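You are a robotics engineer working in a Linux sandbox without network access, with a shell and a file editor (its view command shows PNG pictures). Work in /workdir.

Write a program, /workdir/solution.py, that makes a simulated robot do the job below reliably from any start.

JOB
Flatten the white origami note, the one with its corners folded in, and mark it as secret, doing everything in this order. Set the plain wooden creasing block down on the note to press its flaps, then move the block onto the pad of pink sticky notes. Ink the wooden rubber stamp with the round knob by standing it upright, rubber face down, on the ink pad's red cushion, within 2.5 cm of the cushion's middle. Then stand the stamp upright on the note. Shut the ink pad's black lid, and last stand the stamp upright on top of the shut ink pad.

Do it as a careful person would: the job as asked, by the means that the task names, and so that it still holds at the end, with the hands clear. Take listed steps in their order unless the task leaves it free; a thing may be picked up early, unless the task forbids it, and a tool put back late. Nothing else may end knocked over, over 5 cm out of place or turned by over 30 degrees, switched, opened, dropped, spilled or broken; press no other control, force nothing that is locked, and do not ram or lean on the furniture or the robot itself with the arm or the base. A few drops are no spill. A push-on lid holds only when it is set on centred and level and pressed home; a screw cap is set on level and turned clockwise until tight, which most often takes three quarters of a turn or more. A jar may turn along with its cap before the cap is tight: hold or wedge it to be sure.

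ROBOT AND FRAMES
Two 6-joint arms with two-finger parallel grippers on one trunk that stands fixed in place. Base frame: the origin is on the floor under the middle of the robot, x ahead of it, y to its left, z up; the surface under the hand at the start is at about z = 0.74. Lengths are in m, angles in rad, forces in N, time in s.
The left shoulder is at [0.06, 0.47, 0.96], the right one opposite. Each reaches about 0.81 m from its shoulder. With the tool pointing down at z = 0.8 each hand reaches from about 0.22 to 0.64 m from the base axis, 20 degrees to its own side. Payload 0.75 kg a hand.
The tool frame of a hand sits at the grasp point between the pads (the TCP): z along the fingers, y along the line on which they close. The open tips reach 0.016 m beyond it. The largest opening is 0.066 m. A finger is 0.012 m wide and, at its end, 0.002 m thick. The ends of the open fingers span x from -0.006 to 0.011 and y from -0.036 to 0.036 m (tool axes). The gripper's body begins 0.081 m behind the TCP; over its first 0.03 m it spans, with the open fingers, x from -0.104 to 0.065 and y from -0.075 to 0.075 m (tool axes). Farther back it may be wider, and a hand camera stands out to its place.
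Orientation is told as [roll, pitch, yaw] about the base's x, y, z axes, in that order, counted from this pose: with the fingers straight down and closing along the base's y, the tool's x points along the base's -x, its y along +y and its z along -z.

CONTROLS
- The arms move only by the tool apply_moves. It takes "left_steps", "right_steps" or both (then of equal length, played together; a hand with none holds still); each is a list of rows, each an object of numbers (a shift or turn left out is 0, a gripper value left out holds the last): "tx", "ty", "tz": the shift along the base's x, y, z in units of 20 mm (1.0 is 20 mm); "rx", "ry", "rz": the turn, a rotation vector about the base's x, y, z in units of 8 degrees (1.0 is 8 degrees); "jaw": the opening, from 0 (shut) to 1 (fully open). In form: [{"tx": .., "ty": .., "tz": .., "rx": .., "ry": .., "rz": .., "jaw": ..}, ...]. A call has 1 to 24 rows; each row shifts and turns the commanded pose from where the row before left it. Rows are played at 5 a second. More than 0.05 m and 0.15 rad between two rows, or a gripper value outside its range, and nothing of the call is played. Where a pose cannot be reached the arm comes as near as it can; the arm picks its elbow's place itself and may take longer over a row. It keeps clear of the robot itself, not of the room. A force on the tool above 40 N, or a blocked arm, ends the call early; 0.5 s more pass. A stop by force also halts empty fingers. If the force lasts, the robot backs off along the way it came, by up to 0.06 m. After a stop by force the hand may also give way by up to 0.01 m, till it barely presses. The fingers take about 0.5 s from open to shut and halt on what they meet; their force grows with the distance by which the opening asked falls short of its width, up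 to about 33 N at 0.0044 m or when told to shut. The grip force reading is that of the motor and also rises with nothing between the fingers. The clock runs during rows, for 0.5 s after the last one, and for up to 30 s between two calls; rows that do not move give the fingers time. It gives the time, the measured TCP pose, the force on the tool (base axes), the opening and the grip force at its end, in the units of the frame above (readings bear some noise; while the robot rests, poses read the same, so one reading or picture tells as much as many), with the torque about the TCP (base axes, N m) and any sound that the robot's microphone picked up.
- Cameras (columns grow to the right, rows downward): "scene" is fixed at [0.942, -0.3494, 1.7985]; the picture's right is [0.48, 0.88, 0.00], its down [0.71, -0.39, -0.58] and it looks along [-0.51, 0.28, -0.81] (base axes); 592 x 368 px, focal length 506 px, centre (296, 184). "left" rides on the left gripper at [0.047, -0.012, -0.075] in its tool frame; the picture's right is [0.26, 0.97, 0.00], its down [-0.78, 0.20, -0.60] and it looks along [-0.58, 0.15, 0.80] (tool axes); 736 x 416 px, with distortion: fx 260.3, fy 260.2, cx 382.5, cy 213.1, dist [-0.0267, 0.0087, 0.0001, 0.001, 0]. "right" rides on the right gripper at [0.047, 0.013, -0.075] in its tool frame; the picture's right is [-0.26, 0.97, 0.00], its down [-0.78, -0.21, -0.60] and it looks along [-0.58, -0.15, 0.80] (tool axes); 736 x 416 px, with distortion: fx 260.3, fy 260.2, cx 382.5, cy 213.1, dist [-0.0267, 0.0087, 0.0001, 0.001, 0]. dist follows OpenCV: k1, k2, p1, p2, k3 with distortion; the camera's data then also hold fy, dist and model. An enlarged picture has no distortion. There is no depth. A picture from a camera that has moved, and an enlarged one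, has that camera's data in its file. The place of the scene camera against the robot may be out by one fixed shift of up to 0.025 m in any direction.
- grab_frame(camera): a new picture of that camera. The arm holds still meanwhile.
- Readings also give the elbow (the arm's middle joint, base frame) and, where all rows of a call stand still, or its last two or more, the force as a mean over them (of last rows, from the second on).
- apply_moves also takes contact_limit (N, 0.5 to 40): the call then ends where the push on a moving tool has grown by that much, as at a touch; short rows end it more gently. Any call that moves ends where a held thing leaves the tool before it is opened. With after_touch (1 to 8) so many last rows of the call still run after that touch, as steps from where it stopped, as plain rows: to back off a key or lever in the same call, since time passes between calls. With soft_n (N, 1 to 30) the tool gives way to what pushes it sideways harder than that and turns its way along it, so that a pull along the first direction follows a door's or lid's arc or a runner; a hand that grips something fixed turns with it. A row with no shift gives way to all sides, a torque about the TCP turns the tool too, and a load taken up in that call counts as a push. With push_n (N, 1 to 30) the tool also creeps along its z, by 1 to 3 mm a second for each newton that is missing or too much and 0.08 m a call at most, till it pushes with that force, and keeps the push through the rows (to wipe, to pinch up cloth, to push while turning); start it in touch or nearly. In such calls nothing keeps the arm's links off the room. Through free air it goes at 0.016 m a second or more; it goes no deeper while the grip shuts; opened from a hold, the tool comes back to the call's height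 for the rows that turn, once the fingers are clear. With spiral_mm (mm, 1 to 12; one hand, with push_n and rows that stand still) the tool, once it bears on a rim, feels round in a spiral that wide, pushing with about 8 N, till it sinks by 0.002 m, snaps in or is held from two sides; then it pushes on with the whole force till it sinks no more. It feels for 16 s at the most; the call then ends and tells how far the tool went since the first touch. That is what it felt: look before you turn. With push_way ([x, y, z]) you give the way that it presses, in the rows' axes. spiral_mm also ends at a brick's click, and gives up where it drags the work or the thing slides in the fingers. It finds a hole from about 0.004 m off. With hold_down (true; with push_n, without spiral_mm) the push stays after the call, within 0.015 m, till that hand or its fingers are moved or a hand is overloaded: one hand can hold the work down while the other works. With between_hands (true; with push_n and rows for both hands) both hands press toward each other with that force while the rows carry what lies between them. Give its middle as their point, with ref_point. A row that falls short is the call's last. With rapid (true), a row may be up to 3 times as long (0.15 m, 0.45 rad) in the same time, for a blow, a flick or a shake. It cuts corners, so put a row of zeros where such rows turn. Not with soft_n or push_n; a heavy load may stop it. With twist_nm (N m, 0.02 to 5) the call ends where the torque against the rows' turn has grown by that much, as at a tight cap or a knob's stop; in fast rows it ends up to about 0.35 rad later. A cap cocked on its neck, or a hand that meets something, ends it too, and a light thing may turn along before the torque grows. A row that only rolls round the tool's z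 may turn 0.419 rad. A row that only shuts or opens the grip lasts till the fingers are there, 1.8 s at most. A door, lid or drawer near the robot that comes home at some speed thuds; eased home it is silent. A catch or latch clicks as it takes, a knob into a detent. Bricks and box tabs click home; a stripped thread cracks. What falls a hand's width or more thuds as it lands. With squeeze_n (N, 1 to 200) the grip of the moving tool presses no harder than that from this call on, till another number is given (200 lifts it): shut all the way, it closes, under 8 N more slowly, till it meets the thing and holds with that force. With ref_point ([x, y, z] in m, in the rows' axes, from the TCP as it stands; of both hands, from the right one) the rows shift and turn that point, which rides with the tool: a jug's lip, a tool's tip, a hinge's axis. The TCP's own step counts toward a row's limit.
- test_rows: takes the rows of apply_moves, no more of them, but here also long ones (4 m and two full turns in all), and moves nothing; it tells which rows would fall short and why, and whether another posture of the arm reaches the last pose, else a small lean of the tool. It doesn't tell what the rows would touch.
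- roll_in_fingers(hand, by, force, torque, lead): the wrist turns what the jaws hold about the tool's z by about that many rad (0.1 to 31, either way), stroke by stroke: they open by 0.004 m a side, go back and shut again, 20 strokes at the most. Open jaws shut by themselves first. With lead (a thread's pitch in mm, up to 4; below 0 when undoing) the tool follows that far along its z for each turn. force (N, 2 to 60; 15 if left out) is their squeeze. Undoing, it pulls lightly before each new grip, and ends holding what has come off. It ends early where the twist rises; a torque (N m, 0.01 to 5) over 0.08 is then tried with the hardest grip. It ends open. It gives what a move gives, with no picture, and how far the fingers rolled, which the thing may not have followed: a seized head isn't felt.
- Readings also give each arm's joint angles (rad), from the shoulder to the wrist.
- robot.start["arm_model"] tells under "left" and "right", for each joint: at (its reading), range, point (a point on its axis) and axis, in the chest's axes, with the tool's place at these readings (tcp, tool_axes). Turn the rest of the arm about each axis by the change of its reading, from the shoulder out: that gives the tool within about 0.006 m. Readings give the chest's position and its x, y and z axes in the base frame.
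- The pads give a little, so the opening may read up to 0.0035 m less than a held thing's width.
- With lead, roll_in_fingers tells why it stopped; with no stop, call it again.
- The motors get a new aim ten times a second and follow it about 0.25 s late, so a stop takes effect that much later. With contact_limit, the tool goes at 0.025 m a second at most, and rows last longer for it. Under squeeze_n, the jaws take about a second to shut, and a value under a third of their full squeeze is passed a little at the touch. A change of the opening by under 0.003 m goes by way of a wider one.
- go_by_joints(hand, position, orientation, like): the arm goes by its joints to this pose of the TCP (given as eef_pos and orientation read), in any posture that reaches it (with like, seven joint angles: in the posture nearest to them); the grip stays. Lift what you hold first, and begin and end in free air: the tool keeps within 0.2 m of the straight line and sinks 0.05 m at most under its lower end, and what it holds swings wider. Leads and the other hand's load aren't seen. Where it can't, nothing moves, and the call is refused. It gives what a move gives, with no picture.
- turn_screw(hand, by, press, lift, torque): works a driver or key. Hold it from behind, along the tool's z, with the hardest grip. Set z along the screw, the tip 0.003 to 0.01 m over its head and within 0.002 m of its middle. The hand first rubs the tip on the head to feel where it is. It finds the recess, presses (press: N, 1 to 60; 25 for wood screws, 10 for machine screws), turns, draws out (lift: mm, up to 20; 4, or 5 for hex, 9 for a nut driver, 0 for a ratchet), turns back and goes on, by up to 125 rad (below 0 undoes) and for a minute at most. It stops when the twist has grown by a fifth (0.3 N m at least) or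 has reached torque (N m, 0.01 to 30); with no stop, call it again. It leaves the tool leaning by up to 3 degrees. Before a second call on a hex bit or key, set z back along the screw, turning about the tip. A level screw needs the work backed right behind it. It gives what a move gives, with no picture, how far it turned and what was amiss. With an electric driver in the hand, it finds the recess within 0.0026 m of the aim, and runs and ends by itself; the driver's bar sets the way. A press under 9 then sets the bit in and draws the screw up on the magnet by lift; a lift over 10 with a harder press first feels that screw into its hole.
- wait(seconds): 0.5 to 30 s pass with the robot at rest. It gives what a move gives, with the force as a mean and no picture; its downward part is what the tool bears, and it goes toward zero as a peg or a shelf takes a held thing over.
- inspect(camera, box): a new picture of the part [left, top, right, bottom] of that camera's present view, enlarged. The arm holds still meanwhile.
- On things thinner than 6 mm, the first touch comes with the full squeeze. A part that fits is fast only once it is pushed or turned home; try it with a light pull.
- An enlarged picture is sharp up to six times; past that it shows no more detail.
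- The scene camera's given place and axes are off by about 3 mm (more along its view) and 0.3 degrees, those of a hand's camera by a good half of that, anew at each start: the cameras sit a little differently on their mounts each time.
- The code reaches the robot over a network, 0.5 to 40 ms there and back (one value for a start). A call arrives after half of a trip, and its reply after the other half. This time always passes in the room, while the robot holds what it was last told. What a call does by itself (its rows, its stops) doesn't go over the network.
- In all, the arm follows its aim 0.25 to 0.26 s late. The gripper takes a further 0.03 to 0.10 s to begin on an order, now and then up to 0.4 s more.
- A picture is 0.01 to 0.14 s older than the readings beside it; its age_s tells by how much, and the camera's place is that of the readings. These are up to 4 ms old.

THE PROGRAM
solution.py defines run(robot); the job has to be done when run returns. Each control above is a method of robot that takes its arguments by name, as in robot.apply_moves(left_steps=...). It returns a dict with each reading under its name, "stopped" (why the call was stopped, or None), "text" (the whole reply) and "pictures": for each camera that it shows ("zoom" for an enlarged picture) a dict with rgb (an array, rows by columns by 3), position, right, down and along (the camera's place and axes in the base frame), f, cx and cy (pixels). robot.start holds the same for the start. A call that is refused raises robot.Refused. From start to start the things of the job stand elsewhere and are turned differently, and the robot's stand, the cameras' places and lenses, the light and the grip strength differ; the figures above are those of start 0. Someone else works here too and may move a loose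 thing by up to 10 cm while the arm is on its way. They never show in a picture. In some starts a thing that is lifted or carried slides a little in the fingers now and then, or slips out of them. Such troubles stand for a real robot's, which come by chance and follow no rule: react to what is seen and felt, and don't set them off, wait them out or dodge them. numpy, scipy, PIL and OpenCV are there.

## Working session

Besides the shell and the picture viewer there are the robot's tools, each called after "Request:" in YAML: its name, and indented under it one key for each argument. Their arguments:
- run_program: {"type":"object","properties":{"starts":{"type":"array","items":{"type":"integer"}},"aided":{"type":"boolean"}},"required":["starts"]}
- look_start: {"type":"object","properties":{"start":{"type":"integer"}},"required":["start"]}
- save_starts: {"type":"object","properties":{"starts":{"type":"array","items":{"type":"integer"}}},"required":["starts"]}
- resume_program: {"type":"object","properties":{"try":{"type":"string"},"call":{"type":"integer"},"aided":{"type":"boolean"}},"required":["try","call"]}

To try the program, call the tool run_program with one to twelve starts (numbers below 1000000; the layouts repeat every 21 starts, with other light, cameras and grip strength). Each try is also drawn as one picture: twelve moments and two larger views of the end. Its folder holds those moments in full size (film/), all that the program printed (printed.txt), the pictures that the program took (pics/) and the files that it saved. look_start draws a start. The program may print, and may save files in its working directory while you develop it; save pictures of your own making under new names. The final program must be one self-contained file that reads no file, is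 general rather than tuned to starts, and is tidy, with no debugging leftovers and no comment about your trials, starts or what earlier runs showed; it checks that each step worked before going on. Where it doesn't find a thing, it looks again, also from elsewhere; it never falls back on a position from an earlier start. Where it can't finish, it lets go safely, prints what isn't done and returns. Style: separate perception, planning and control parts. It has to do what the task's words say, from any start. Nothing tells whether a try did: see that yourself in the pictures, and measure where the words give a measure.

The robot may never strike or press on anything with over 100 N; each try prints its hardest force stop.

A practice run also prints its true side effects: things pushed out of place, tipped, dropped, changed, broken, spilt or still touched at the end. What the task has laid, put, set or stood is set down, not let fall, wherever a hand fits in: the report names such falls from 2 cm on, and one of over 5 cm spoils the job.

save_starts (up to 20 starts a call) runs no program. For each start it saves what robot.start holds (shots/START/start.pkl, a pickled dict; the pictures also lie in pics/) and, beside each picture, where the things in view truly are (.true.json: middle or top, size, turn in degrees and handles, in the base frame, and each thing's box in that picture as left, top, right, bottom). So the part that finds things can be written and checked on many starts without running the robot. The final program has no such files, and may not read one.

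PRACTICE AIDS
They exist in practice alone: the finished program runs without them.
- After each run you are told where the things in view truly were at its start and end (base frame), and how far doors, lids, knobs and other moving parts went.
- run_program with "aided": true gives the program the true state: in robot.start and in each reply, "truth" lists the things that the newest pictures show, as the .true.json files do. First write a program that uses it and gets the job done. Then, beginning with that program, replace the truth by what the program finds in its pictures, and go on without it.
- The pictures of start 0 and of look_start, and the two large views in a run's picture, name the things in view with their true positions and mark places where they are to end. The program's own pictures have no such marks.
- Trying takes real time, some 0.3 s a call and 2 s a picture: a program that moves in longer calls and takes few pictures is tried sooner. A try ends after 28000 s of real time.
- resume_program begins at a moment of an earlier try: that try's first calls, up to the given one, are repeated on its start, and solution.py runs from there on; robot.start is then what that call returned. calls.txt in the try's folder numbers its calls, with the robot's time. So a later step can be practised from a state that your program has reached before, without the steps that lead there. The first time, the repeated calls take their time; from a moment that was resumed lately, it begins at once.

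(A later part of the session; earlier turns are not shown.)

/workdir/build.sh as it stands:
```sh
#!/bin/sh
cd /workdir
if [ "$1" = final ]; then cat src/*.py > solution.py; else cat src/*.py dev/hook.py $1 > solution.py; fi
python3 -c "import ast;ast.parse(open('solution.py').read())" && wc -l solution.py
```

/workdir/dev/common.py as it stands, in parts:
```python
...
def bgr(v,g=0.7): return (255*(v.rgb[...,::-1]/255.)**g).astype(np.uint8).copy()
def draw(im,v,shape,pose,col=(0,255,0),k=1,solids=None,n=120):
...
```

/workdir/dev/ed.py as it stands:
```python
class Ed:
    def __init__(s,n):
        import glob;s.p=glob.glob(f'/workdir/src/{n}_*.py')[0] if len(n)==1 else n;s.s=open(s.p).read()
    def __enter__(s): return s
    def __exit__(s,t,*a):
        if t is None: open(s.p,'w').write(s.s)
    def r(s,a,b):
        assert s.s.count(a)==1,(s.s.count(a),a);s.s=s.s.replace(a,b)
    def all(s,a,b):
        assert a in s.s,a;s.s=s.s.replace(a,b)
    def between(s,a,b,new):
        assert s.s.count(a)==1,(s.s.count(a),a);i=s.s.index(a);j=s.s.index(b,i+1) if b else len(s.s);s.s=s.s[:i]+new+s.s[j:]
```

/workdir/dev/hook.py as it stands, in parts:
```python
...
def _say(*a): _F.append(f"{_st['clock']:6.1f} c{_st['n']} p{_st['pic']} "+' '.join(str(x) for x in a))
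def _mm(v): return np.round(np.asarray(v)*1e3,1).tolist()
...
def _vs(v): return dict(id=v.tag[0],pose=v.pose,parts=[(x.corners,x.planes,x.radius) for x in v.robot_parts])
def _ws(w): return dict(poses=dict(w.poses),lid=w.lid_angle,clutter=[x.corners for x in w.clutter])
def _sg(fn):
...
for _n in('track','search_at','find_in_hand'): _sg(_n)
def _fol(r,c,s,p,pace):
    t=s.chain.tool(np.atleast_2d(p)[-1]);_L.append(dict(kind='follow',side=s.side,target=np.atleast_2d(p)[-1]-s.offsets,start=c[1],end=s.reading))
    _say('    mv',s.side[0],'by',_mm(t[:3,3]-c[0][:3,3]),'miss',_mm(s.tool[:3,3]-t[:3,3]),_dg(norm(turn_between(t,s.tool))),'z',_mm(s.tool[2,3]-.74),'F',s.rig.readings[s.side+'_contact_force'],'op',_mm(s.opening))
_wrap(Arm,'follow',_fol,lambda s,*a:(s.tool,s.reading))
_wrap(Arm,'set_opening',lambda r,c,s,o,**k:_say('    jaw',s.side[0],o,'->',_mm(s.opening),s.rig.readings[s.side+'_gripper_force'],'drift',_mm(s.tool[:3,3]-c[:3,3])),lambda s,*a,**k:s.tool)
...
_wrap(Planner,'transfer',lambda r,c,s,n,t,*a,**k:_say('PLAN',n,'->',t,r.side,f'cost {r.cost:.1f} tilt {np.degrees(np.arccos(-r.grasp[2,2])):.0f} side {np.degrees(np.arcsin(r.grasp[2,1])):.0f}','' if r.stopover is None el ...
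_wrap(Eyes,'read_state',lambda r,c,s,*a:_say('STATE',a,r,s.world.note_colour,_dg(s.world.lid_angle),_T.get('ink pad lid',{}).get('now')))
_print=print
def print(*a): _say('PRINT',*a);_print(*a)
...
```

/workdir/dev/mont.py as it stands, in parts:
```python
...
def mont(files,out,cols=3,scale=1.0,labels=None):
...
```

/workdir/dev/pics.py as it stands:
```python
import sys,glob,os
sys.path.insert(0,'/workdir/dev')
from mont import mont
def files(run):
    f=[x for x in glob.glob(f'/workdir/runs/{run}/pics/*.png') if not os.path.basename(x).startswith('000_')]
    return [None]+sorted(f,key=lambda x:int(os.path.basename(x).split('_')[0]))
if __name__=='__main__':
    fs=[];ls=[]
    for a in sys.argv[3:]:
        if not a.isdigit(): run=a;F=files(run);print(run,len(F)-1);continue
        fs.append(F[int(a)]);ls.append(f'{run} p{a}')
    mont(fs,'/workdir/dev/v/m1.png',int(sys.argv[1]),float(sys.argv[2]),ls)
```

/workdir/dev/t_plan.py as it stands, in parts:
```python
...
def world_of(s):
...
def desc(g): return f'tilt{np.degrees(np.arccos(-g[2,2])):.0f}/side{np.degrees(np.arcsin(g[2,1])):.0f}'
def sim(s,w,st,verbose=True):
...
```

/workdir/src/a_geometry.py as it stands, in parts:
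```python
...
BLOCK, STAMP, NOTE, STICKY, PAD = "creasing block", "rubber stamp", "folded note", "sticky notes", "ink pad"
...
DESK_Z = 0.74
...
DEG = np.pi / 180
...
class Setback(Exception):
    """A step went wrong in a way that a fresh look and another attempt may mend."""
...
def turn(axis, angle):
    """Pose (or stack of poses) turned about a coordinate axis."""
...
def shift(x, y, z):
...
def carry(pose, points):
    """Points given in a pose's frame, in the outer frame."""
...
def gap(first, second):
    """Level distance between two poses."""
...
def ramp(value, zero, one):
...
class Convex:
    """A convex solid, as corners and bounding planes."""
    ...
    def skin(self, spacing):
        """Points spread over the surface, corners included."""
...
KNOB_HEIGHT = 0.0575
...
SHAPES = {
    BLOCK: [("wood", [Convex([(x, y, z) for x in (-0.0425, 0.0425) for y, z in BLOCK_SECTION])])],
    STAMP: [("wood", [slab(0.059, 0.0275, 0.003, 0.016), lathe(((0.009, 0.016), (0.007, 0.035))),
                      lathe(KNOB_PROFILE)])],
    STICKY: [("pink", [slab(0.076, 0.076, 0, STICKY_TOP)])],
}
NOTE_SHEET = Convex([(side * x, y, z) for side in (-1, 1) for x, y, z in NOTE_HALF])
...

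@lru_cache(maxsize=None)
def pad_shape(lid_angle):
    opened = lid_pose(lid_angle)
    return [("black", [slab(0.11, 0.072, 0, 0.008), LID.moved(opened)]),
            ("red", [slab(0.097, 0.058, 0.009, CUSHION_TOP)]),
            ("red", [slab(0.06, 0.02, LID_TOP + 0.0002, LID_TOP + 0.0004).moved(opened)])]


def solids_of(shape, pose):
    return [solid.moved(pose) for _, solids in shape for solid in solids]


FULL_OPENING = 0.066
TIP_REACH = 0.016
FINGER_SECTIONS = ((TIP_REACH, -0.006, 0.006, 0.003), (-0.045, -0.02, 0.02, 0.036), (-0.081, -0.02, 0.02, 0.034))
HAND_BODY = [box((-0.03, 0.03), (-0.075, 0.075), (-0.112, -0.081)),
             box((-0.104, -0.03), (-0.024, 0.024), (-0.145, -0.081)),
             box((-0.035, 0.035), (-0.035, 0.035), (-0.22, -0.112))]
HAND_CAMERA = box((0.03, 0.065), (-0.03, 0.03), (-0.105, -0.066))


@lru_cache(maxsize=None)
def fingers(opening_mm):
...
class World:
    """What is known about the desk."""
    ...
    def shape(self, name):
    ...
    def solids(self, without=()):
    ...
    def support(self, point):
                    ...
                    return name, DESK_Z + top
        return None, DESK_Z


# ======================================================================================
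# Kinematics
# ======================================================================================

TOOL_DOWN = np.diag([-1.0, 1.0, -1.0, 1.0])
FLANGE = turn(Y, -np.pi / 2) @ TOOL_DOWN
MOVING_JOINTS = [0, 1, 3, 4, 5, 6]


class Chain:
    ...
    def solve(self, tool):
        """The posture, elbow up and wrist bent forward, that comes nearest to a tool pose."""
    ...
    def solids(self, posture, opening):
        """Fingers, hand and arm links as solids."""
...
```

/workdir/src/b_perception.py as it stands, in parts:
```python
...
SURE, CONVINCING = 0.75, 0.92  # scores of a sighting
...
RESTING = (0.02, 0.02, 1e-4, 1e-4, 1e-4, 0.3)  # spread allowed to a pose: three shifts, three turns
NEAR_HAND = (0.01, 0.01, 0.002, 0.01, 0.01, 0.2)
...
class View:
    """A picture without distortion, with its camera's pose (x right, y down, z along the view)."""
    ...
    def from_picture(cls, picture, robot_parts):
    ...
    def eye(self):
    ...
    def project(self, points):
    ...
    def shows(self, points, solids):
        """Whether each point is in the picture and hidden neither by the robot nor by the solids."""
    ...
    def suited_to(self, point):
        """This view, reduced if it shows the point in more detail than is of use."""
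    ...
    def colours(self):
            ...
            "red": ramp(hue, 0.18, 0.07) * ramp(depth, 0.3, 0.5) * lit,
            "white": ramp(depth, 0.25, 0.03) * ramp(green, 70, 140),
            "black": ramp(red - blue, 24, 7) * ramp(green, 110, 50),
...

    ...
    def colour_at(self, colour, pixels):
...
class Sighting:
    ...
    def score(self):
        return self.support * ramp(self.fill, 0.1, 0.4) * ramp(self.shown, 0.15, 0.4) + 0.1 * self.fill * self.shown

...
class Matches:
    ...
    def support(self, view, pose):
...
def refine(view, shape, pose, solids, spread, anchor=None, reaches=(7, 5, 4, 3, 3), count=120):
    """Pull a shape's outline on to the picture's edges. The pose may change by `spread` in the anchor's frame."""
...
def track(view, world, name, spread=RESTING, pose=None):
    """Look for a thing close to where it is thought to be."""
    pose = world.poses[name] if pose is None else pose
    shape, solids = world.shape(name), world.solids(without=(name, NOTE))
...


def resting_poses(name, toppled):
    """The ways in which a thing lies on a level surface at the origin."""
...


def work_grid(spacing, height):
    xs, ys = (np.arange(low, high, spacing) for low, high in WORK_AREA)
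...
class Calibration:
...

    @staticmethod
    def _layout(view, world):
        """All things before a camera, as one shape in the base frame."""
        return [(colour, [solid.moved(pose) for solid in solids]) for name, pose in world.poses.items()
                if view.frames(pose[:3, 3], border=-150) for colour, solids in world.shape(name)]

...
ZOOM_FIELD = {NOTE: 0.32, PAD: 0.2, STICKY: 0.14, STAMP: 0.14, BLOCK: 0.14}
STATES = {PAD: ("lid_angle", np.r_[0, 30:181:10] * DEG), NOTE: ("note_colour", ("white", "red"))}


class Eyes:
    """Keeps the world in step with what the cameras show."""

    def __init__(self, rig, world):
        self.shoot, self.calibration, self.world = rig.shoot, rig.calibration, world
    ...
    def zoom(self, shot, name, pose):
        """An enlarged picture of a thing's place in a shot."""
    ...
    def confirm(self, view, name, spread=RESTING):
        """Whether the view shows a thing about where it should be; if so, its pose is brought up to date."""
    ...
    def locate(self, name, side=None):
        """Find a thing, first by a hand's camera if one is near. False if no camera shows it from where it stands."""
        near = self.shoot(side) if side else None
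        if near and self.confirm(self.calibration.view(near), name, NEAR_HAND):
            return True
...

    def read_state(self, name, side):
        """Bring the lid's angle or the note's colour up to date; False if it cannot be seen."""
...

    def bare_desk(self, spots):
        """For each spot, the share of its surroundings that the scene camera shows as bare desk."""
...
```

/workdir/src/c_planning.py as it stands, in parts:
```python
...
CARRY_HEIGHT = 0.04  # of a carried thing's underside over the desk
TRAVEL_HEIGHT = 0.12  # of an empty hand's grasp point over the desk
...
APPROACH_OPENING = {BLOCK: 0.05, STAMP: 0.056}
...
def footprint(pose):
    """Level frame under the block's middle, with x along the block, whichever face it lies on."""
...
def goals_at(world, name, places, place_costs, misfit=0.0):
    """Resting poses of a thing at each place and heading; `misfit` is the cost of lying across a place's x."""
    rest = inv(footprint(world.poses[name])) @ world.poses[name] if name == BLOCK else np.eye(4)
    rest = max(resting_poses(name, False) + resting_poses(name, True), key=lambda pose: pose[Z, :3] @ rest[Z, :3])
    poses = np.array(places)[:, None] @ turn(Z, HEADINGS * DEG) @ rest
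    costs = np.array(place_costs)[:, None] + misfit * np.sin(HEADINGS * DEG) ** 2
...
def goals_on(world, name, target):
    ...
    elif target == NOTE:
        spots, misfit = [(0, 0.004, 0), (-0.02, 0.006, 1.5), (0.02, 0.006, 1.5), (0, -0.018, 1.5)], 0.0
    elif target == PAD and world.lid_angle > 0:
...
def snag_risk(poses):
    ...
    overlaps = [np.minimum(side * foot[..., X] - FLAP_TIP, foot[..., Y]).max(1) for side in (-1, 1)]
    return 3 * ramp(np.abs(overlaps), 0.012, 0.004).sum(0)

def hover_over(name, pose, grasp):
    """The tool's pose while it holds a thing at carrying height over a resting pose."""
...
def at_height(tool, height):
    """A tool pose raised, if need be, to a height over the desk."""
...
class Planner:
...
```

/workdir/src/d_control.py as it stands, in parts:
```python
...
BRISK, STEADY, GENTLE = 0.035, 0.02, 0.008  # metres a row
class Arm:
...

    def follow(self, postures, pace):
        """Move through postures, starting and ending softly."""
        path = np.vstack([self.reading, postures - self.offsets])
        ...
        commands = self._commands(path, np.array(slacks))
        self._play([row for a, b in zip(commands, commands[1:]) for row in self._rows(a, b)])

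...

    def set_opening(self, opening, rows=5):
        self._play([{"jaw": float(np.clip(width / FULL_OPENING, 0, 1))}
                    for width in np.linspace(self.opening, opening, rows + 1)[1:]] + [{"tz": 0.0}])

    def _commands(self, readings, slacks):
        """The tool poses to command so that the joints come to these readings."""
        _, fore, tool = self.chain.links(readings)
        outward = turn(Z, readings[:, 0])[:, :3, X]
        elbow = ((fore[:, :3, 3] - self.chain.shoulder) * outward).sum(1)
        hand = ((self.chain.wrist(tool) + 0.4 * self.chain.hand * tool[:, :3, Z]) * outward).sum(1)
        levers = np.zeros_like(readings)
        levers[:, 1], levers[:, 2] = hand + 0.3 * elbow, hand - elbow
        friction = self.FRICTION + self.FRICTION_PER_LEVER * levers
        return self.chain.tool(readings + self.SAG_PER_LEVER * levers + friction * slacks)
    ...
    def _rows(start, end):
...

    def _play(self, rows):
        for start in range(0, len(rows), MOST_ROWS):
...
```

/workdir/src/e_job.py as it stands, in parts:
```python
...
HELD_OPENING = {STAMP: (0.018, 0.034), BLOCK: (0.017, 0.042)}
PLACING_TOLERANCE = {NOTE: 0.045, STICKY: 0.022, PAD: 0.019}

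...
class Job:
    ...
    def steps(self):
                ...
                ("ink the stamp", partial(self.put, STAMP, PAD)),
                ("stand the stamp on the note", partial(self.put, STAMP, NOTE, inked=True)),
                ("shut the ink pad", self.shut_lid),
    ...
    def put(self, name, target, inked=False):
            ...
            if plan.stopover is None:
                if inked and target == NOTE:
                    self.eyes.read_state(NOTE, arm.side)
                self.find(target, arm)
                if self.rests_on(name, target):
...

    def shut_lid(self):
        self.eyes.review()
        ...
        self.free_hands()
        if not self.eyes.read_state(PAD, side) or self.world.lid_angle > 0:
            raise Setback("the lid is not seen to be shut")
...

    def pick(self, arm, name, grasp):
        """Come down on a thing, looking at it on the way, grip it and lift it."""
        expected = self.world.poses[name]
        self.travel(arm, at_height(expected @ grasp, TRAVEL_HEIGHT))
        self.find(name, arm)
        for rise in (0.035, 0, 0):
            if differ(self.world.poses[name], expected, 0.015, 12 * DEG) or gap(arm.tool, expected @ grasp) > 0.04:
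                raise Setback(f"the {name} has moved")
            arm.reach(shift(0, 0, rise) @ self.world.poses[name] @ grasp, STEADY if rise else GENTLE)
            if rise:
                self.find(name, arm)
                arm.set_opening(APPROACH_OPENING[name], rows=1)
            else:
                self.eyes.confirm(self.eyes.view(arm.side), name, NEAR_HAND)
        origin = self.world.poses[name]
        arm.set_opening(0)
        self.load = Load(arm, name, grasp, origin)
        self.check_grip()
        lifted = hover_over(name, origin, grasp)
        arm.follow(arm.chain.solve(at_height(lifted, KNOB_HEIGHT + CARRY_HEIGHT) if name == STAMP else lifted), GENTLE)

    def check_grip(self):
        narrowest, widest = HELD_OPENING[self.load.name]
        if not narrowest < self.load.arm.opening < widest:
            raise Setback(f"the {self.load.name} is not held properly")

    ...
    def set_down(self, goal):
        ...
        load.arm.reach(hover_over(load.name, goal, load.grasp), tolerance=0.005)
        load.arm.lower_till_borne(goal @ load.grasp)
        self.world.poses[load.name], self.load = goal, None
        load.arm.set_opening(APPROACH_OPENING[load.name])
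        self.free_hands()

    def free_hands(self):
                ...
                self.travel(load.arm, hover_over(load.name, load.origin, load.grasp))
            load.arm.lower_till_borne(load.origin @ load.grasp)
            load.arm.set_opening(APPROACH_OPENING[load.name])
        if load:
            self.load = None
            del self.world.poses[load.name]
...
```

```bash
cd /workdir; python3 - <<'E'
import pickle,numpy as np
L=pickle.load(open('runs/010_start7/log.pkl','rb'))['log']
i=0
for e in L:
    if e['kind']=='call':
        i+=1
        if 40<i<85 and e['control']=='apply_moves':
            n=e['truth']['folded note'];s=e['truth']['rubber stamp']
            print(i,e['reply']['clock'],n['centre'],[int(c[2]*1000-740) for c in n['own_corners']],s['centre'],s['tilt'])
E
```

```text
41 63.7 [0.283, -0.17, 0.743] [21, 20, 11, 10] [0.287, -0.171, 0.787] 1
42 64.6 [0.283, -0.17, 0.743] [21, 20, 8, 7] [0.288, -0.171, 0.782] 1
43 65.5 [0.283, -0.17, 0.743] [21, 20, 6, 5] [0.288, -0.171, 0.779] 1
44 66.4 [0.274, -0.16, 0.743] [21, 20, 6, 6] [0.288, -0.171, 0.777] 1
45 67.4 [0.258, -0.131, 0.744] [21, 22, 14, 14] [0.289, -0.17, 0.777] 1
46 68.3 [0.257, -0.129, 0.744] [21, 20, 9, 14] [0.29, -0.167, 0.777] 1
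47 69.0 [0.257, -0.129, 0.745] [21, 18, 12, 14] [0.287, -0.167, 0.777] 0
48 70.7 [0.263, -0.142, 0.764] [22, 61, 53, 8] [0.286, -0.176, 0.816] 1
50 76.0 [0.228, -0.144, 0.756] [35, 68, 38, 6] [0.259, -0.161, 0.821] 23
51 81.0 [0.229, -0.144, 0.749] [24, 40, 42, 3] [0.243, -0.124, 0.817] 1
54 82.3 [0.229, -0.144, 0.749] [24, 40, 42, 3] [0.243, -0.127, 0.813] 2
55 84.0 [0.229, -0.145, 0.747] [23, 35, 41, 5] [0.243, -0.124, 0.785] 2
56 84.9 [0.23, -0.145, 0.748] [20, 33, 46, 6] [0.242, -0.124, 0.78] 2
57 85.8 [0.235, -0.148, 0.748] [16, 34, 45, 1] [0.242, -0.124, 0.778] 2
58 86.8 [0.257, -0.16, 0.748] [0, 35, 45, 6] [0.241, -0.123, 0.778] 2
59 87.7 [0.275, -0.166, 0.748] [1, 36, 45, 3] [0.241, -0.123, 0.777] 1
60 88.4 [0.28, -0.166, 0.748] [8, 36, 46, 3] [0.241, -0.123, 0.777] 1
61 90.1 [0.284, -0.168, 0.766] [72, 50, 46, 41] [0.247, -0.129, 0.813] 1
63 91.6 [0.302, -0.211, 0.779] [77, 70, 56, 16] [0.268, -0.175, 0.814] 1
66 93.0 [0.305, -0.211, 0.776] [71, 62, 54, 18] [0.275, -0.179, 0.813] 1
67 94.5 [0.301, -0.202, 0.753] [41, 32, 46, 13] [0.275, -0.177, 0.788] 1
68 95.4 [0.3, -0.202, 0.75] [39, 31, 45, 8] [0.274, -0.176, 0.781] 1
69 96.3 [0.301, -0.201, 0.749] [37, 29, 46, 6] [0.275, -0.176, 0.778] 1
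70 97.2 [0.304, -0.205, 0.749] [37, 29, 51, 4] [0.275, -0.175, 0.777] 1
71 98.1 [0.304, -0.205, 0.749] [32, 30, 50, 4] [0.275, -0.174, 0.777] 1
72 98.8 [0.304, -0.205, 0.749] [32, 30, 50, 4] [0.275, -0.174, 0.777] 1
73 100.6 [0.302, -0.208, 0.759] [51, 38, 48, 36] [0.274, -0.179, 0.813] 1
75 101.9 [0.332, -0.207, 0.768] [60, 52, 46, 36] [0.311, -0.186, 0.814] 0
78 103.3 [0.331, -0.206, 0.766] [58, 49, 46, 32] [0.316, -0.187, 0.812] 2
79 104.8 [0.326, -0.202, 0.751] [28, 30, 49, 10] [0.317, -0.186, 0.785] 2
80 105.7 [0.325, -0.201, 0.748] [22, 31, 45, 9] [0.317, -0.186, 0.78] 2
81 106.6 [0.328, -0.202, 0.749] [20, 39, 44, 8] [0.317, -0.185, 0.778] 2
82 107.5 [0.338, -0.206, 0.749] [21, 36, 48, 7] [0.317, -0.184, 0.778] 2
83 108.5 [0.344, -0.207, 0.749] [24, 38, 46, 5] [0.316, -0.183, 0.777] 1
84 109.2 [0.344, -0.207, 0.749] [28, 37, 46, 5] [0.316, -0.184, 0.777] 1
```

View /workdir/runs/010_start7/film.png

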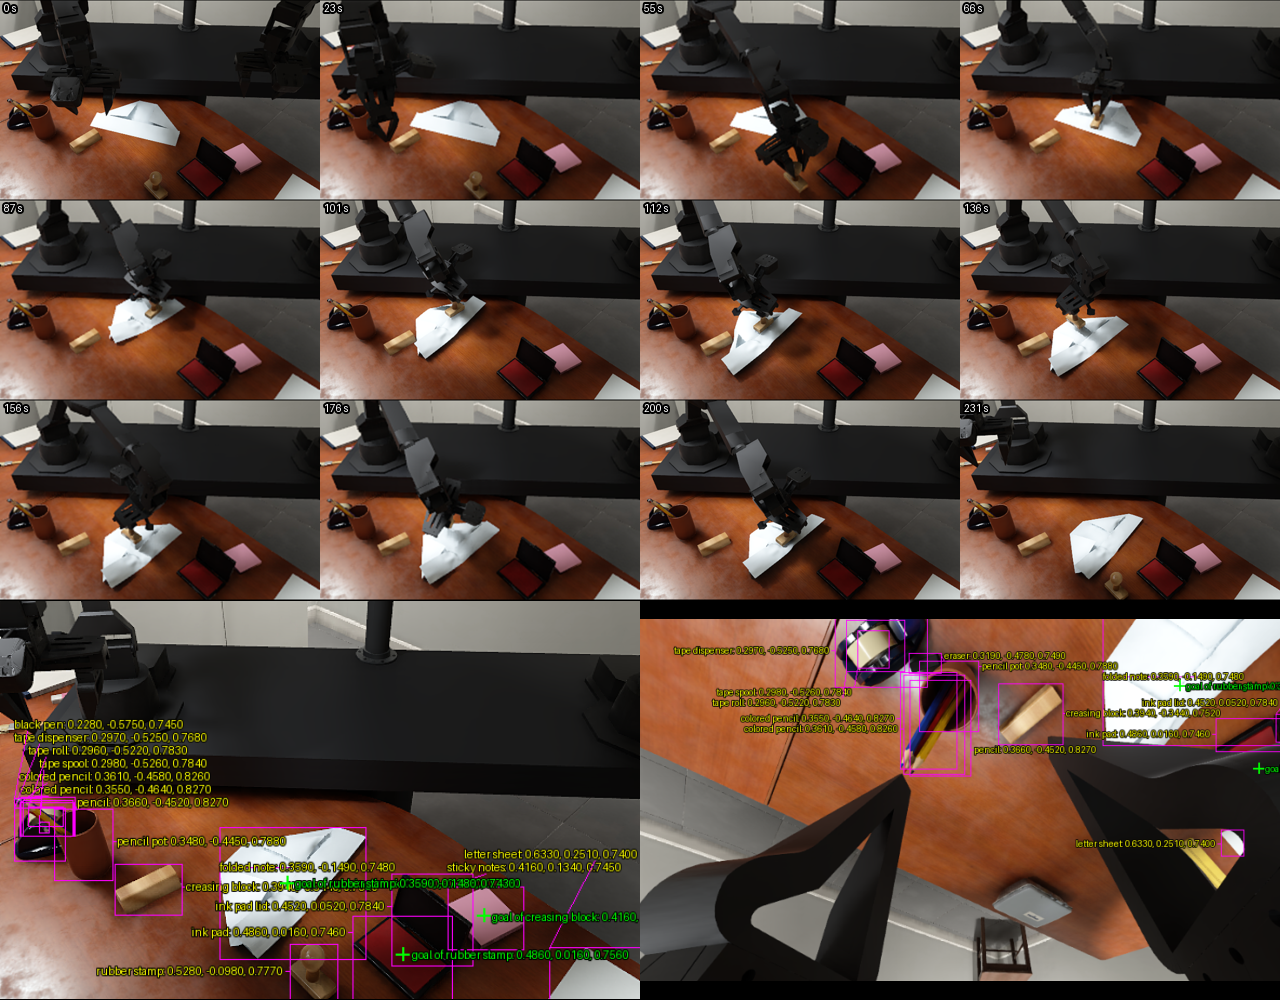

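```bash
cd /workdir; cat > dev/replay.py <<'E'
from common import *
import pics
from PIL import Image
def load(run):
    D=pickle.load(open(f'/workdir/runs/{run}/log.pkl','rb'));F=pics.files(run)
    shots={e['id']:e for e in D['log'] if e['kind']=='shot'}
    def view(v):
        s=shots[v['id']];f=F[v['id']];j=json.load(open(f[:-4]+'.json'))
        rgb=np.array(Image.open(f).convert('RGB'))
        j=j.get('camera',j) if isinstance(j.get('camera'),dict) else j
        V=View.from_picture(dict(j,rgb=rgb),[]);V.pose=v['pose'];V.robot_parts=[]
        for c,p,r in v['parts']:
            x=Convex(c,p);x.radius=r;V.robot_parts.append(x)
        return V
    return D,shots,view
def world(e):
    w=e['world'];return World(dict(w['poses']),w['lid'],w.get('colour','white'),[Convex(c) for c in w['clutter']])
if __name__=='__main__':
    ims=[];ls=[]
    for a in sys.argv[3:]:
        if not a.isdigit(): run=a;D,shots,view=load(run);continue
        es=[e for e in D['log'] if 'view' in e and e['view']['id']==int(a)]
        V=view(es[0]['view']);im=bgr(V)
        for e in es:
            w=world(e);draw(im,V,w.shape(e['name']),e['res'][0],solids=w.solids(without=(e['name'],NOTE)))
        f=f'/tmp/r{len(ims)}.png';cv2.imwrite(f,im);ims.append(f);ls.append(f'{run} p{a}')
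    mont(ims,'/workdir/dev/v/m1.png',int(sys.argv[1]),float(sys.argv[2]),ls)
E
cat runs/008_start3/pics/$(ls runs/008_start3/pics | grep left.json | tail -1) | head -c 600; cd dev; python3 replay.py 2 1 008_start3 37 38 008_start0 36 008_start6 65
```

```text
{"position": [0.3279, -0.0373, 0.8851], "right": [0.9861, -0.035, -0.1628], "down": [0.1508, -0.2275, 0.962], "along": [-0.0707, -0.9731, -0.2191], "f": 260.3, "cx": 382.5, "cy": 213.1, "fy": 260.2, "dist": [-0.0267, 0.0087, 0.0001, 0.001, 0], "model": "radial", "age_s": 0.096}
```

View /workdir/dev/v/m1.png

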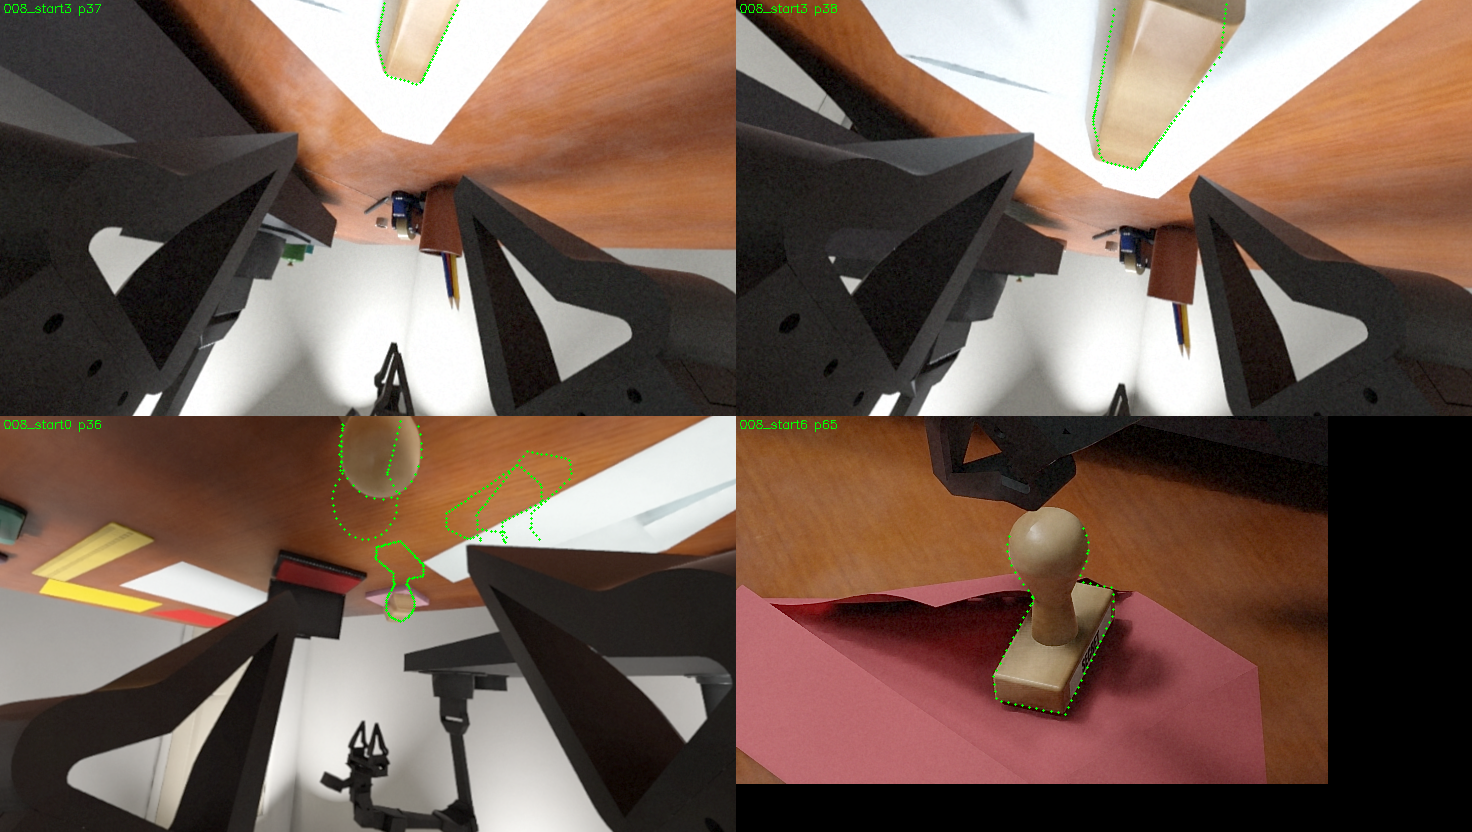

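```bash
cd /workdir; cat > /tmp/e1.py <<'E'
from ed import Ed
with Ed('a') as e:
    e.r('''        return None, DESK_Z

''','''        return None, DESK_Z

    def settled(self, name):
        """A thing's pose, lying as it can rest and at the height of what bears it."""
        pose = self.poses[name]
        rest = nearest_rest(name, pose)
        x_axis, _, _, place = (pose @ inv(rest))[:3].T
        level = self.support(place)[1] if name in (STAMP, BLOCK) else DESK_Z
        return shift(*place[:2], level) @ turn(Z, np.arctan2(x_axis[Y], x_axis[X])) @ rest

''')
    e.r('''FULL_OPENING = 0.066
''','''@lru_cache(maxsize=None)
def resting_poses(name, toppled):
    """The ways in which a thing lies on a level surface at the origin."""
    if not toppled:
        return [np.eye(4)]
    tips = {STAMP: [turn(Z, half) @ tip @ turn(Z, -half) for tip in (turn(X, 89 * DEG), turn(Y, 110 * DEG))
                    for half in (0, np.pi)],
            BLOCK: [turn(X, angle * DEG) for angle in (-90, 113, 180)]}
    poses = []
    for tip in tips.get(name, []):
        corners = np.vstack([solid.corners for solid in solids_of(SHAPES[name], tip)])
        x, y, _ = (corners.min(0) + corners.max(0)) / 2
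        poses.append(shift(-x, -y, -corners[:, Z].min()) @ tip)
    return poses


def nearest_rest(name, pose):
    return max(resting_poses(name, False) + resting_poses(name, True), key=lambda rest: rest[Z, :3] @ pose[Z, :3])


FULL_OPENING = 0.066
''')
with Ed('b') as e:
    e.between('def resting_poses','def work_grid','')
    e.r('''            "white": ramp''','''            "inked": ramp(hue, 0.16, 0.06) * ramp(depth, 0.12, 0.25) * lit,
            "white": ramp''')
    e.r('ramp(self.fill, 0.1, 0.4) * ramp(self.shown, 0.15, 0.4)','ramp(self.fill, 0.1, 0.3) * ramp(self.shown, 0.12, 0.32)')
    e.r('pose = world.poses[name] if pose is None else pose','pose = world.settled(name) if pose is None else pose')
    e.between('STATES = {','\n\n\nclass Eyes','LID_ANGLES = np.r_[0, 30:181:10] * DEG')
    e.r('''        near = self.shoot(side) if side else None
''','''        if name == NOTE and name in self.world.poses:
            self.read_note_colour()
        near = self.shoot(side) if side else None
''')
    e.between('    def read_state','    def bare_desk','''    def read_lid(self, side):
        """Bring the lid's angle up to date; False if it cannot be seen."""
        pose, solids = self.world.settled(PAD), self.world.solids(without=(PAD, NOTE))
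        views = [self.view(side), self.calibration.view(self.zoom(self.shoot("scene"), PAD, pose))]
        scores = np.array([[refine(view.suited_to(pose[:3, 3]), pad_shape(angle), pose, solids, RESTING,
                                   reaches=(14, 10, 7, 5, 3)).score for view in views] for angle in LID_ANGLES])
        best = scores.sum(1).argmax()
        if scores[best].max() > SURE:
            self.world.lid_angle = LID_ANGLES[best]
        return scores[best].max() > SURE

    def read_note_colour(self):
        """See whether the note has taken the ink's colour."""
        view, spots = self.view("scene"), carry(self.world.poses[NOTE], NOTE_SHEET.skin(0.02))
        spots = spots[view.shows(spots, self.world.solids(without=(NOTE,)))]
        if len(spots) > 10:
            self.world.note_colour = max(("white", "inked"),
                                         key=lambda colour: view.colour_at(colour, view.project(spots)[None]).sum())

''')
with Ed('c') as e:
    e.between('    rest = inv(footprint(world','    poses = np.array(places)','    rest = nearest_rest(name, world.poses[name]) if name == BLOCK else np.eye(4)\n')
    e.r('return 3 * ramp(np.abs(overlaps), 0.012, 0.004).sum(0)','return 3 * ramp(np.abs(overlaps), 0.018, 0.004).sum(0)')
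    e.r('[(0, 0.004, 0), (-0.02, 0.006, 1.5), (0.02, 0.006, 1.5), (0, -0.018, 1.5)]','[(0, -0.004, 0), (0, -0.014, 0.7), (0, -0.024, 2)]')
with Ed('d') as e:
    e.r('''    def follow(self, postures, pace):
        """Move through postures, starting and ending softly."""''','''    def follow(self, postures, pace, before=(), after=()):
        """Move through postures, starting and ending softly. The jaws go through openings before and after."""''')
    e.r('''        self._play([row for a, b in zip(commands, commands[1:]) for row in self._rows(a, b)])''','''        rows = [row for a, b in zip(commands, commands[1:]) for row in self._rows(a, b)]
        self._play(self._jaw_rows(before) + rows + self._jaw_rows(after))''')
    e.between('    def set_opening','    def _commands','''    def set_opening(self, opening, rows=5):
        self._play(self._jaw_rows(np.linspace(self.opening, opening, rows + 1)[1:]) + [{"tz": 0.0}])

    def grip_and_lift(self, width, tool):
        """Shut the jaws on a thing of about that width and raise it to a pose, with no pause between."""
        self.follow(self.chain.solve(tool), GENTLE, before=[*np.linspace(self.opening, width, 4)[1:], 0, 0])

    def let_go_at(self, tool, opening):
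        """Come down on a pose and open the jaws on arriving, so that the hand never bears on what lies there."""
        self.reach(shift(0, 0, 0.01) @ tool, tolerance=0.003)
        self.follow(self.chain.solve(tool), GENTLE, after=np.linspace(self.opening, opening, 5)[1:])

''')
    e.r('''    def _play(self, rows):''','''    @staticmethod
    def _jaw_rows(openings):
        return [{"jaw": float(np.clip(opening / FULL_OPENING, 0, 1))} for opening in openings]

    def _play(self, rows):''')
with Ed('e') as e:
    e.r('''PLACING_TOLERANCE =''','''PAPER_GAP = 0.002  # things are let go on the note's springy flaps: the note slides from under a hand that presses
PLACING_TOLERANCE =''')
    e.r('partial(self.put, STAMP, NOTE, inked=True)','self.mark_note')
    e.r('''                if inked and target == NOTE:
                    self.eyes.read_state(NOTE, arm.side)
''','')
    e.r('''    def shut_lid(self):''','''    def mark_note(self):
        self.put(STAMP, NOTE, inked=True)
        if self.world.note_colour != "inked":
            self.put(STAMP, PAD)
            raise Setback("the stamp has left no mark")

    def shut_lid(self):''')
    e.r('self.eyes.read_state(PAD, side)','self.eyes.read_lid(side)')
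    e.between('    def pick(','    def check_grip','''    def pick(self, arm, name, grasp):
        """Come down on a thing, looking at it on the way, grip it and lift it."""
        expected = self.world.poses[name]
        self.travel(arm, at_height(expected @ grasp @ shift(0, 0, -0.03), TRAVEL_HEIGHT))
        for rise in (0.035, 0):
            self.find(name, arm)
            if differ(self.world.poses[name], expected, 0.025, 25 * DEG):
                raise Setback(f"the {name} has moved")
            tool = self.world.poses[name] @ grasp
            if gap(arm.tool, tool) > 0.05:
                self.travel(arm, at_height(tool, TRAVEL_HEIGHT))
            if not rise:
                arm.set_opening(APPROACH_OPENING[name], rows=1)
                arm.reach(shift(0, 0, max(arm.tool[Z, 3] - tool[Z, 3], 0.03)) @ tool, tolerance=0.006)
            arm.reach(shift(0, 0, rise) @ tool, STEADY if rise else GENTLE, tolerance=0.005)
        self.eyes.confirm(self.eyes.view(arm.side), name, NEAR_HAND)
        origin = self.world.poses[name]
        if differ(origin @ grasp, tool, 0.015, 25 * DEG):
            raise Setback(f"the {name} has moved")
        arm.reach(origin @ grasp, tolerance=0.003)
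        self.load = Load(arm, name, grasp, origin)
        lifted = hover_over(name, origin, grasp)
        arm.grip_and_lift(HELD_OPENING[name][1], at_height(lifted, KNOB_HEIGHT + CARRY_HEIGHT) if name == STAMP else lifted)

''')
    e.r('''        load.arm.lower_till_borne(goal @ load.grasp)
        self.world.poses[load.name], self.load = goal, None
        load.arm.set_opening(APPROACH_OPENING[load.name])
        self.free_hands()
''','''        self.release(goal)
        self.free_hands()

    def release(self, pose):
        """Lower the load to a resting pose and let go of it."""
        load = self.load
        if self.world.support(pose[:3, 3])[0] == NOTE:
            load.arm.let_go_at(shift(0, 0, PAPER_GAP) @ pose @ load.grasp, APPROACH_OPENING[load.name])
        else:
            load.arm.lower_till_borne(pose @ load.grasp)
            load.arm.set_opening(APPROACH_OPENING[load.name])
        self.world.poses[load.name], self.load = pose, None
''')
    e.r('''            load.arm.lower_till_borne(load.origin @ load.grasp)
            load.arm.set_opening(APPROACH_OPENING[load.name])
        if load:
''','''            self.release(load.origin)
        elif load:
''')
with Ed('dev/hook.py') as e:
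    e.r("'read_state'","'read_lid'")
    e.r("def _fol(r,c,s,p,pace):","def _fol(r,c,s,p,pace,**k):")
    e.r("'op',_mm(s.opening))","'op',_mm(s.opening),*k)")
    e.r("lambda s,*a:(s.tool,s.reading))","lambda s,*a,**k:(s.tool,s.reading,k.get('after') is not None and _say('LETGO true underside',[(_mm(_T[n]['foot_top_z'][0]-.74+s.chain.tool(a[0])[2,3]-s.tool[2,3]),_T[n]['tilt']) for n in (BLOCK,STAMP) if n in _T and norm(s.tool[:3,3]-_T[n]['centre'])<.04])))")
    e.r("lid=w.lid_angle,","lid=w.lid_angle,colour=w.note_colour,")
E
PYTHONPATH=dev python3 /tmp/e1.py; ./build.sh; cd dev; cat > /tmp/t.py <<'E'
import sys;sys.path.insert(0,'.')
from t_plan import *
for r in resting_poses(BLOCK,True): print(np.sort(carry(r,SHAPES[BLOCK][0][1][0].corners)[:,2])*1000)
st,w=world_of(1)
o=Planner.route
def route(s,side,end,load=None):
    print('route',side,s.arms[side].tool[:3,3],end[:3,3],load,'fingers',end[:3,2]);return o(s,side,end,load)
Planner.route=route
t=Planner.transfer
def tr(s,*a):
    p=t(s,*a);print(p.cost,desc(p.grasp));return p
Planner.transfer=tr
print(w.poses[BLOCK],w.clutter[0].middle)
sim(1,w,st)
E
python3 /tmp/t.py
```

```text
1751 solution.py
[ 0.   0.   0.   0.   3.   3.  22.5 22.5 25.  25.  34.  34. ]
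[ 0.    0.    0.12  0.12  1.32  1.32 19.27 19.27 23.21 23.21 31.41 31.41]
[ 0.   0.   0.   0.   2.5  2.5  3.   3.  24.  24.  24.  24. ]
[[ 0.66 -0.75  0.    0.31]
 [ 0.75  0.66  0.   -0.31]
 [ 0.    0.    1.    0.74]
 [ 0.    0.    0.    1.  ]] [ 0.35 -0.37  0.79]
10.77344902525078 tilt44/side20
route left [0.35 0.42 1.  ] [0.35 0.42 1.  ] None fingers [-0.  0. -1.]
route right [ 0.35 -0.42  1.  ] [ 0.32 -0.29  0.82] None fingers [-0.22 -0.66 -0.72]
1 15s !!! the right hand has no clear way
```

Request:
run_program:
  starts: [0,3,6]
  aided: true

```text
start 0: the program ran to its end; ended at 369 s after 317 calls; force stops 0; side effects: none; picture: runs/011_start0/film.png
truly, at the start (base frame, m): creasing block middle [0.469, -0.259, 0.752], turned 123.0 degrees; folded note middle [0.319, -0.135, 0.744], its own corners [[0.331, -0.103, 0.761], [0.314, -0.169, 0.76], [0.292, -0.272, 0.752], [0.362, -0.002, 0.751]], 58% lying open; sticky notes middle [0.4, 0.11, 0.745], turned 53.0 degrees; rubber stamp middle [0.525, -0.189, 0.777], turned -135.0 degrees; ink pad middle [0.53, 0.068, 0.746], turned -11.0 degrees; ink pad lid middle [0.54, 0.117, 0.784], turned to 100.1 degrees (shut 0.0, open 178.0); pencil middle [0.402, -0.417, 0.827], turned -134.0 degrees; colored pencil middle [0.396, -0.422, 0.826], turned -135.0 degrees; colored pencil middle [0.39, -0.428, 0.827], turned -136.0 degrees; pencil pot middle [0.383, -0.409, 0.788], turned -135.0 degrees; eraser middle [0.354, -0.443, 0.749], turned -79.0 degrees; tape spool middle [0.333, -0.491, 0.784], turned -65.0 degrees; tape roll middle [0.332, -0.487, 0.783], turned -65.0 degrees; tape dispenser middle [0.333, -0.49, 0.768], turned -65.0 degrees; pen cap middle [0.286, -0.486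, 0.745], turned 157.0 degrees; letter sheet middle [0.668, 0.287, 0.74], its own corners [[0.637, 0.46, 0.74], [0.492, 0.3, 0.74], [0.7, 0.113, 0.74], [0.844, 0.273, 0.74]], 100% lying open
truly, at the end (base frame, m): creasing block middle [0.397, 0.112, 0.762], turned 53.0 degrees; folded note middle [0.296, -0.125, 0.744], its own corners [[0.313, -0.095, 0.761], [0.287, -0.158, 0.76], [0.251, -0.258, 0.751], [0.356, 0.001, 0.751]], 59% lying open; sticky notes middle [0.4, 0.11, 0.745], turned 53.0 degrees; rubber stamp middle [0.533, 0.071, 0.794], turned -24.0 degrees; ink pad middle [0.533, 0.068, 0.746], turned -10.0 degrees; ink pad lid middle [0.533, 0.067, 0.755], turned to -0.0 degrees (shut 0.0, open 178.0); colored pencil middle [0.39, -0.428, 0.827], turned -136.0 degrees; colored pencil middle [0.396, -0.422, 0.826], turned -135.0 degrees; pencil middle [0.402, -0.417, 0.827], turned -134.0 degrees; pencil pot middle [0.383, -0.409, 0.788], turned -135.0 degrees; tape spool middle [0.333, -0.491, 0.784], turned -65.0 degrees; tape roll middle [0.332, -0.487, 0.783], turned -65.0 degrees; eraser middle [0.354, -0.443, 0.749], turned -79.0 degrees; tape dispenser middle [0.333, -0.49, 0.768], turned -65.0 degrees; pen cap middle [0.286, -0.486, 0.745], turned 157.0 degrees; black pen middle [0.263, -0.54, 0.745], turned 157.0 degrees
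truly, parts that move: ink pad lid turns from 0 (shut) to 178 (open) degrees: 100.1 at the start, -0 to 100.2 on the way, -0 at the end; crayon case lid turns from 0 (shut) to 115 (open) degrees: -0 at the start, -0 to -0 on the way, -0 at the end; hole punch lever turns from 0 (shut) to 27 (open) degrees: -0 at the start, -0 to -0 on the way, -0 at the end
Trying again, as the stamp has left no mark.
Trying again, as the stamp has left no mark.

start 3: the program ran to its end; ended at 588 s after 554 calls; force stops 2, the hardest at 40 N; side effects: ink pad was pushed out of place; note was pushed out of place; picture: runs/011_start3/film.png
truly, at the start (base frame, m): creasing block middle [0.426, -0.295, 0.752], turned -76.0 degrees; folded note middle [0.319, -0.135, 0.744], its own corners [[0.331, -0.103, 0.761], [0.314, -0.169, 0.76], [0.292, -0.272, 0.752], [0.362, -0.002, 0.751]], 58% lying open; sticky notes middle [0.518, 0.192, 0.745], turned 142.0 degrees; rubber stamp middle [0.626, -0.111, 0.777], turned -135.0 degrees; ink pad middle [0.486, 0.053, 0.746], turned 12.0 degrees; ink pad lid middle [0.475, 0.102, 0.784], turned to 100.1 degrees (shut 0.0, open 178.0); pencil middle [0.402, -0.417, 0.827], turned -134.0 degrees; colored pencil middle [0.396, -0.422, 0.826], turned -135.0 degrees; colored pencil middle [0.39, -0.428, 0.827], turned -136.0 degrees; pencil pot middle [0.383, -0.409, 0.788], turned -135.0 degrees; eraser middle [0.354, -0.443, 0.749], turned -79.0 degrees; tape spool middle [0.333, -0.491, 0.784], turned -65.0 degrees; tape roll middle [0.332, -0.487, 0.783], turned -65.0 degrees; tape dispenser middle [0.333, -0.49, 0.768], turned -65.0 degrees; pen cap middle [0.286, -0.486, 0.745], turned 157.0 degrees
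truly, at the end (base frame, m): creasing block middle [0.52, 0.192, 0.762], turned -96.0 degrees; folded note middle [0.395, -0.074, 0.744], its own corners [[0.386, -0.04, 0.761], [0.412, -0.104, 0.76], [0.457, -0.199, 0.751], [0.349, 0.058, 0.751]], 58% lying open; sticky notes middle [0.518, 0.194, 0.745], turned 143.0 degrees; rubber stamp middle [0.523, 0.091, 0.794], turned -170.0 degrees; ink pad middle [0.521, 0.09, 0.746], turned -5.0 degrees; ink pad lid middle [0.521, 0.089, 0.755], turned to -0.0 degrees (shut 0.0, open 178.0); colored pencil middle [0.39, -0.428, 0.827], turned -136.0 degrees; colored pencil middle [0.396, -0.422, 0.826], turned -135.0 degrees; pencil middle [0.402, -0.417, 0.827], turned -134.0 degrees; tape spool middle [0.333, -0.491, 0.784], turned -65.0 degrees; tape roll middle [0.332, -0.487, 0.783], turned -65.0 degrees; pencil pot middle [0.383, -0.409, 0.788], turned -135.0 degrees; tape dispenser middle [0.333, -0.49, 0.768], turned -65.0 degrees; eraser middle [0.354, -0.443, 0.749], turned -79.0 degrees; pen cap middle [0.286, -0.486, 0.745], turned 157.0 degrees; black pen middle [0.263, -0.54, 0.745], turned 157.0 degrees
truly, parts that move: ink pad lid turns from 0 (shut) to 178 (open) degrees: 100.1 at the start, -0 to 101.2 on the way, -0 at the end; hole punch lever turns from 0 (shut) to 27 (open) degrees: -0 at the start, -0 to -0 on the way, -0 at the end; crayon case lid turns from 0 (shut) to 115 (open) degrees: -0 at the start, -0 to -0 on the way, -0 at the end
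Trying again, as the stamp has left no mark.
Trying again, as the left arm was stopped: stopped in row 3 (left hand): the force on the tool passed its limit at 40 N (the readings are from after the stop); the commanded pose is now the measured one.
Trying again, as the left arm was stopped: stopped in row 4 (left hand): the force on the tool passed its limit at 40 N (the readings are from after the stop); the commanded pose is now the measured one.
Trying again, as the stamp has left no mark.
Trying again, as the stamp has left no mark.
Trying again, as the stamp has left no mark.
Trying again, as the stamp has left no mark.

start 6: the program ran to its end; ended at 313 s after 258 calls; force stops 0; side effects: none; picture: runs/011_start6/film.png
truly, at the start (base frame, m): creasing block middle [0.289, -0.309, 0.752], turned 62.0 degrees; folded note middle [0.283, -0.1, 0.744], its own corners [[0.296, -0.068, 0.761], [0.279, -0.134, 0.76], [0.257, -0.237, 0.752], [0.327, 0.033, 0.751]], 58% lying open; sticky notes middle [0.434, 0.215, 0.745], turned 34.0 degrees; rubber stamp middle [0.499, -0.085, 0.777], turned -135.0 degrees; ink pad middle [0.591, 0.054, 0.746], turned -62.0 degrees; ink pad lid middle [0.636, 0.077, 0.784], turned to 100.1 degrees (shut 0.0, open 178.0); pencil middle [0.366, -0.381, 0.827], turned -134.0 degrees; colored pencil middle [0.361, -0.387, 0.826], turned -135.0 degrees; colored pencil middle [0.355, -0.393, 0.827], turned -136.0 degrees; pencil pot middle [0.348, -0.374, 0.788], turned -135.0 degrees; eraser middle [0.319, -0.407, 0.749], turned -79.0 degrees; tape spool middle [0.298, -0.455, 0.784], turned -65.0 degrees; tape roll middle [0.296, -0.451, 0.783], turned -65.0 degrees; tape dispenser middle [0.297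, -0.455, 0.768], turned -65.0 degrees; pen cap middle [0.251, -0.45, 0.745], turned 157.0 degrees; letter sheet middle [0.633, 0.322, 0.74], its own corners [[0.601, 0.495, 0.74], [0.457, 0.335, 0.74], [0.664, 0.148, 0.74], [0.809, 0.308, 0.74]], 100% lying open
truly, at the end (base frame, m): creasing block middle [0.434, 0.215, 0.762], turned 79.0 degrees; folded note middle [0.283, -0.1, 0.744], its own corners [[0.295, -0.068, 0.761], [0.279, -0.135, 0.76], [0.259, -0.238, 0.752], [0.323, 0.034, 0.751]], 58% lying open; sticky notes middle [0.434, 0.215, 0.745], turned 34.0 degrees; rubber stamp middle [0.601, 0.056, 0.794], turned -137.0 degrees; ink pad middle [0.593, 0.052, 0.746], turned -62.0 degrees; ink pad lid middle [0.593, 0.052, 0.755], turned to -0.0 degrees (shut 0.0, open 178.0); colored pencil middle [0.355, -0.393, 0.827], turned -136.0 degrees; colored pencil middle [0.361, -0.387, 0.826], turned -135.0 degrees; pencil middle [0.366, -0.381, 0.827], turned -134.0 degrees; tape spool middle [0.298, -0.455, 0.784], turned -65.0 degrees; tape roll middle [0.296, -0.451, 0.783], turned -65.0 degrees; pencil pot middle [0.348, -0.374, 0.788], turned -135.0 degrees; tape dispenser middle [0.297, -0.455, 0.768], turned -65.0 degrees; eraser middle [0.319, -0.407, 0.749], turned -79.0 degrees; black pen middle [0.228, -0.505, 0.745], turned 157.0 degrees; used-up tape core middle [0.237, -0.619, 0.749], turned -135.0 degrees
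truly, parts that move: ink pad lid turns from 0 (shut) to 178 (open) degrees: 100.1 at the start, -0 to 100.2 on the way, -0 at the end; crayon case lid turns from 0 (shut) to 115 (open) degrees: -0 at the start, -0 to -0 on the way, -0 at the end; hole punch lever turns from 0 (shut) to 27 (open) degrees: -0 at the start, -0 to -0 on the way, -0 at the end; embosser lever turns from 0 (shut) to 18 (open) degrees: -0 at the start, -0 to -0 on the way, -0 at the end
Trying again, as the stamp has left no mark.
```

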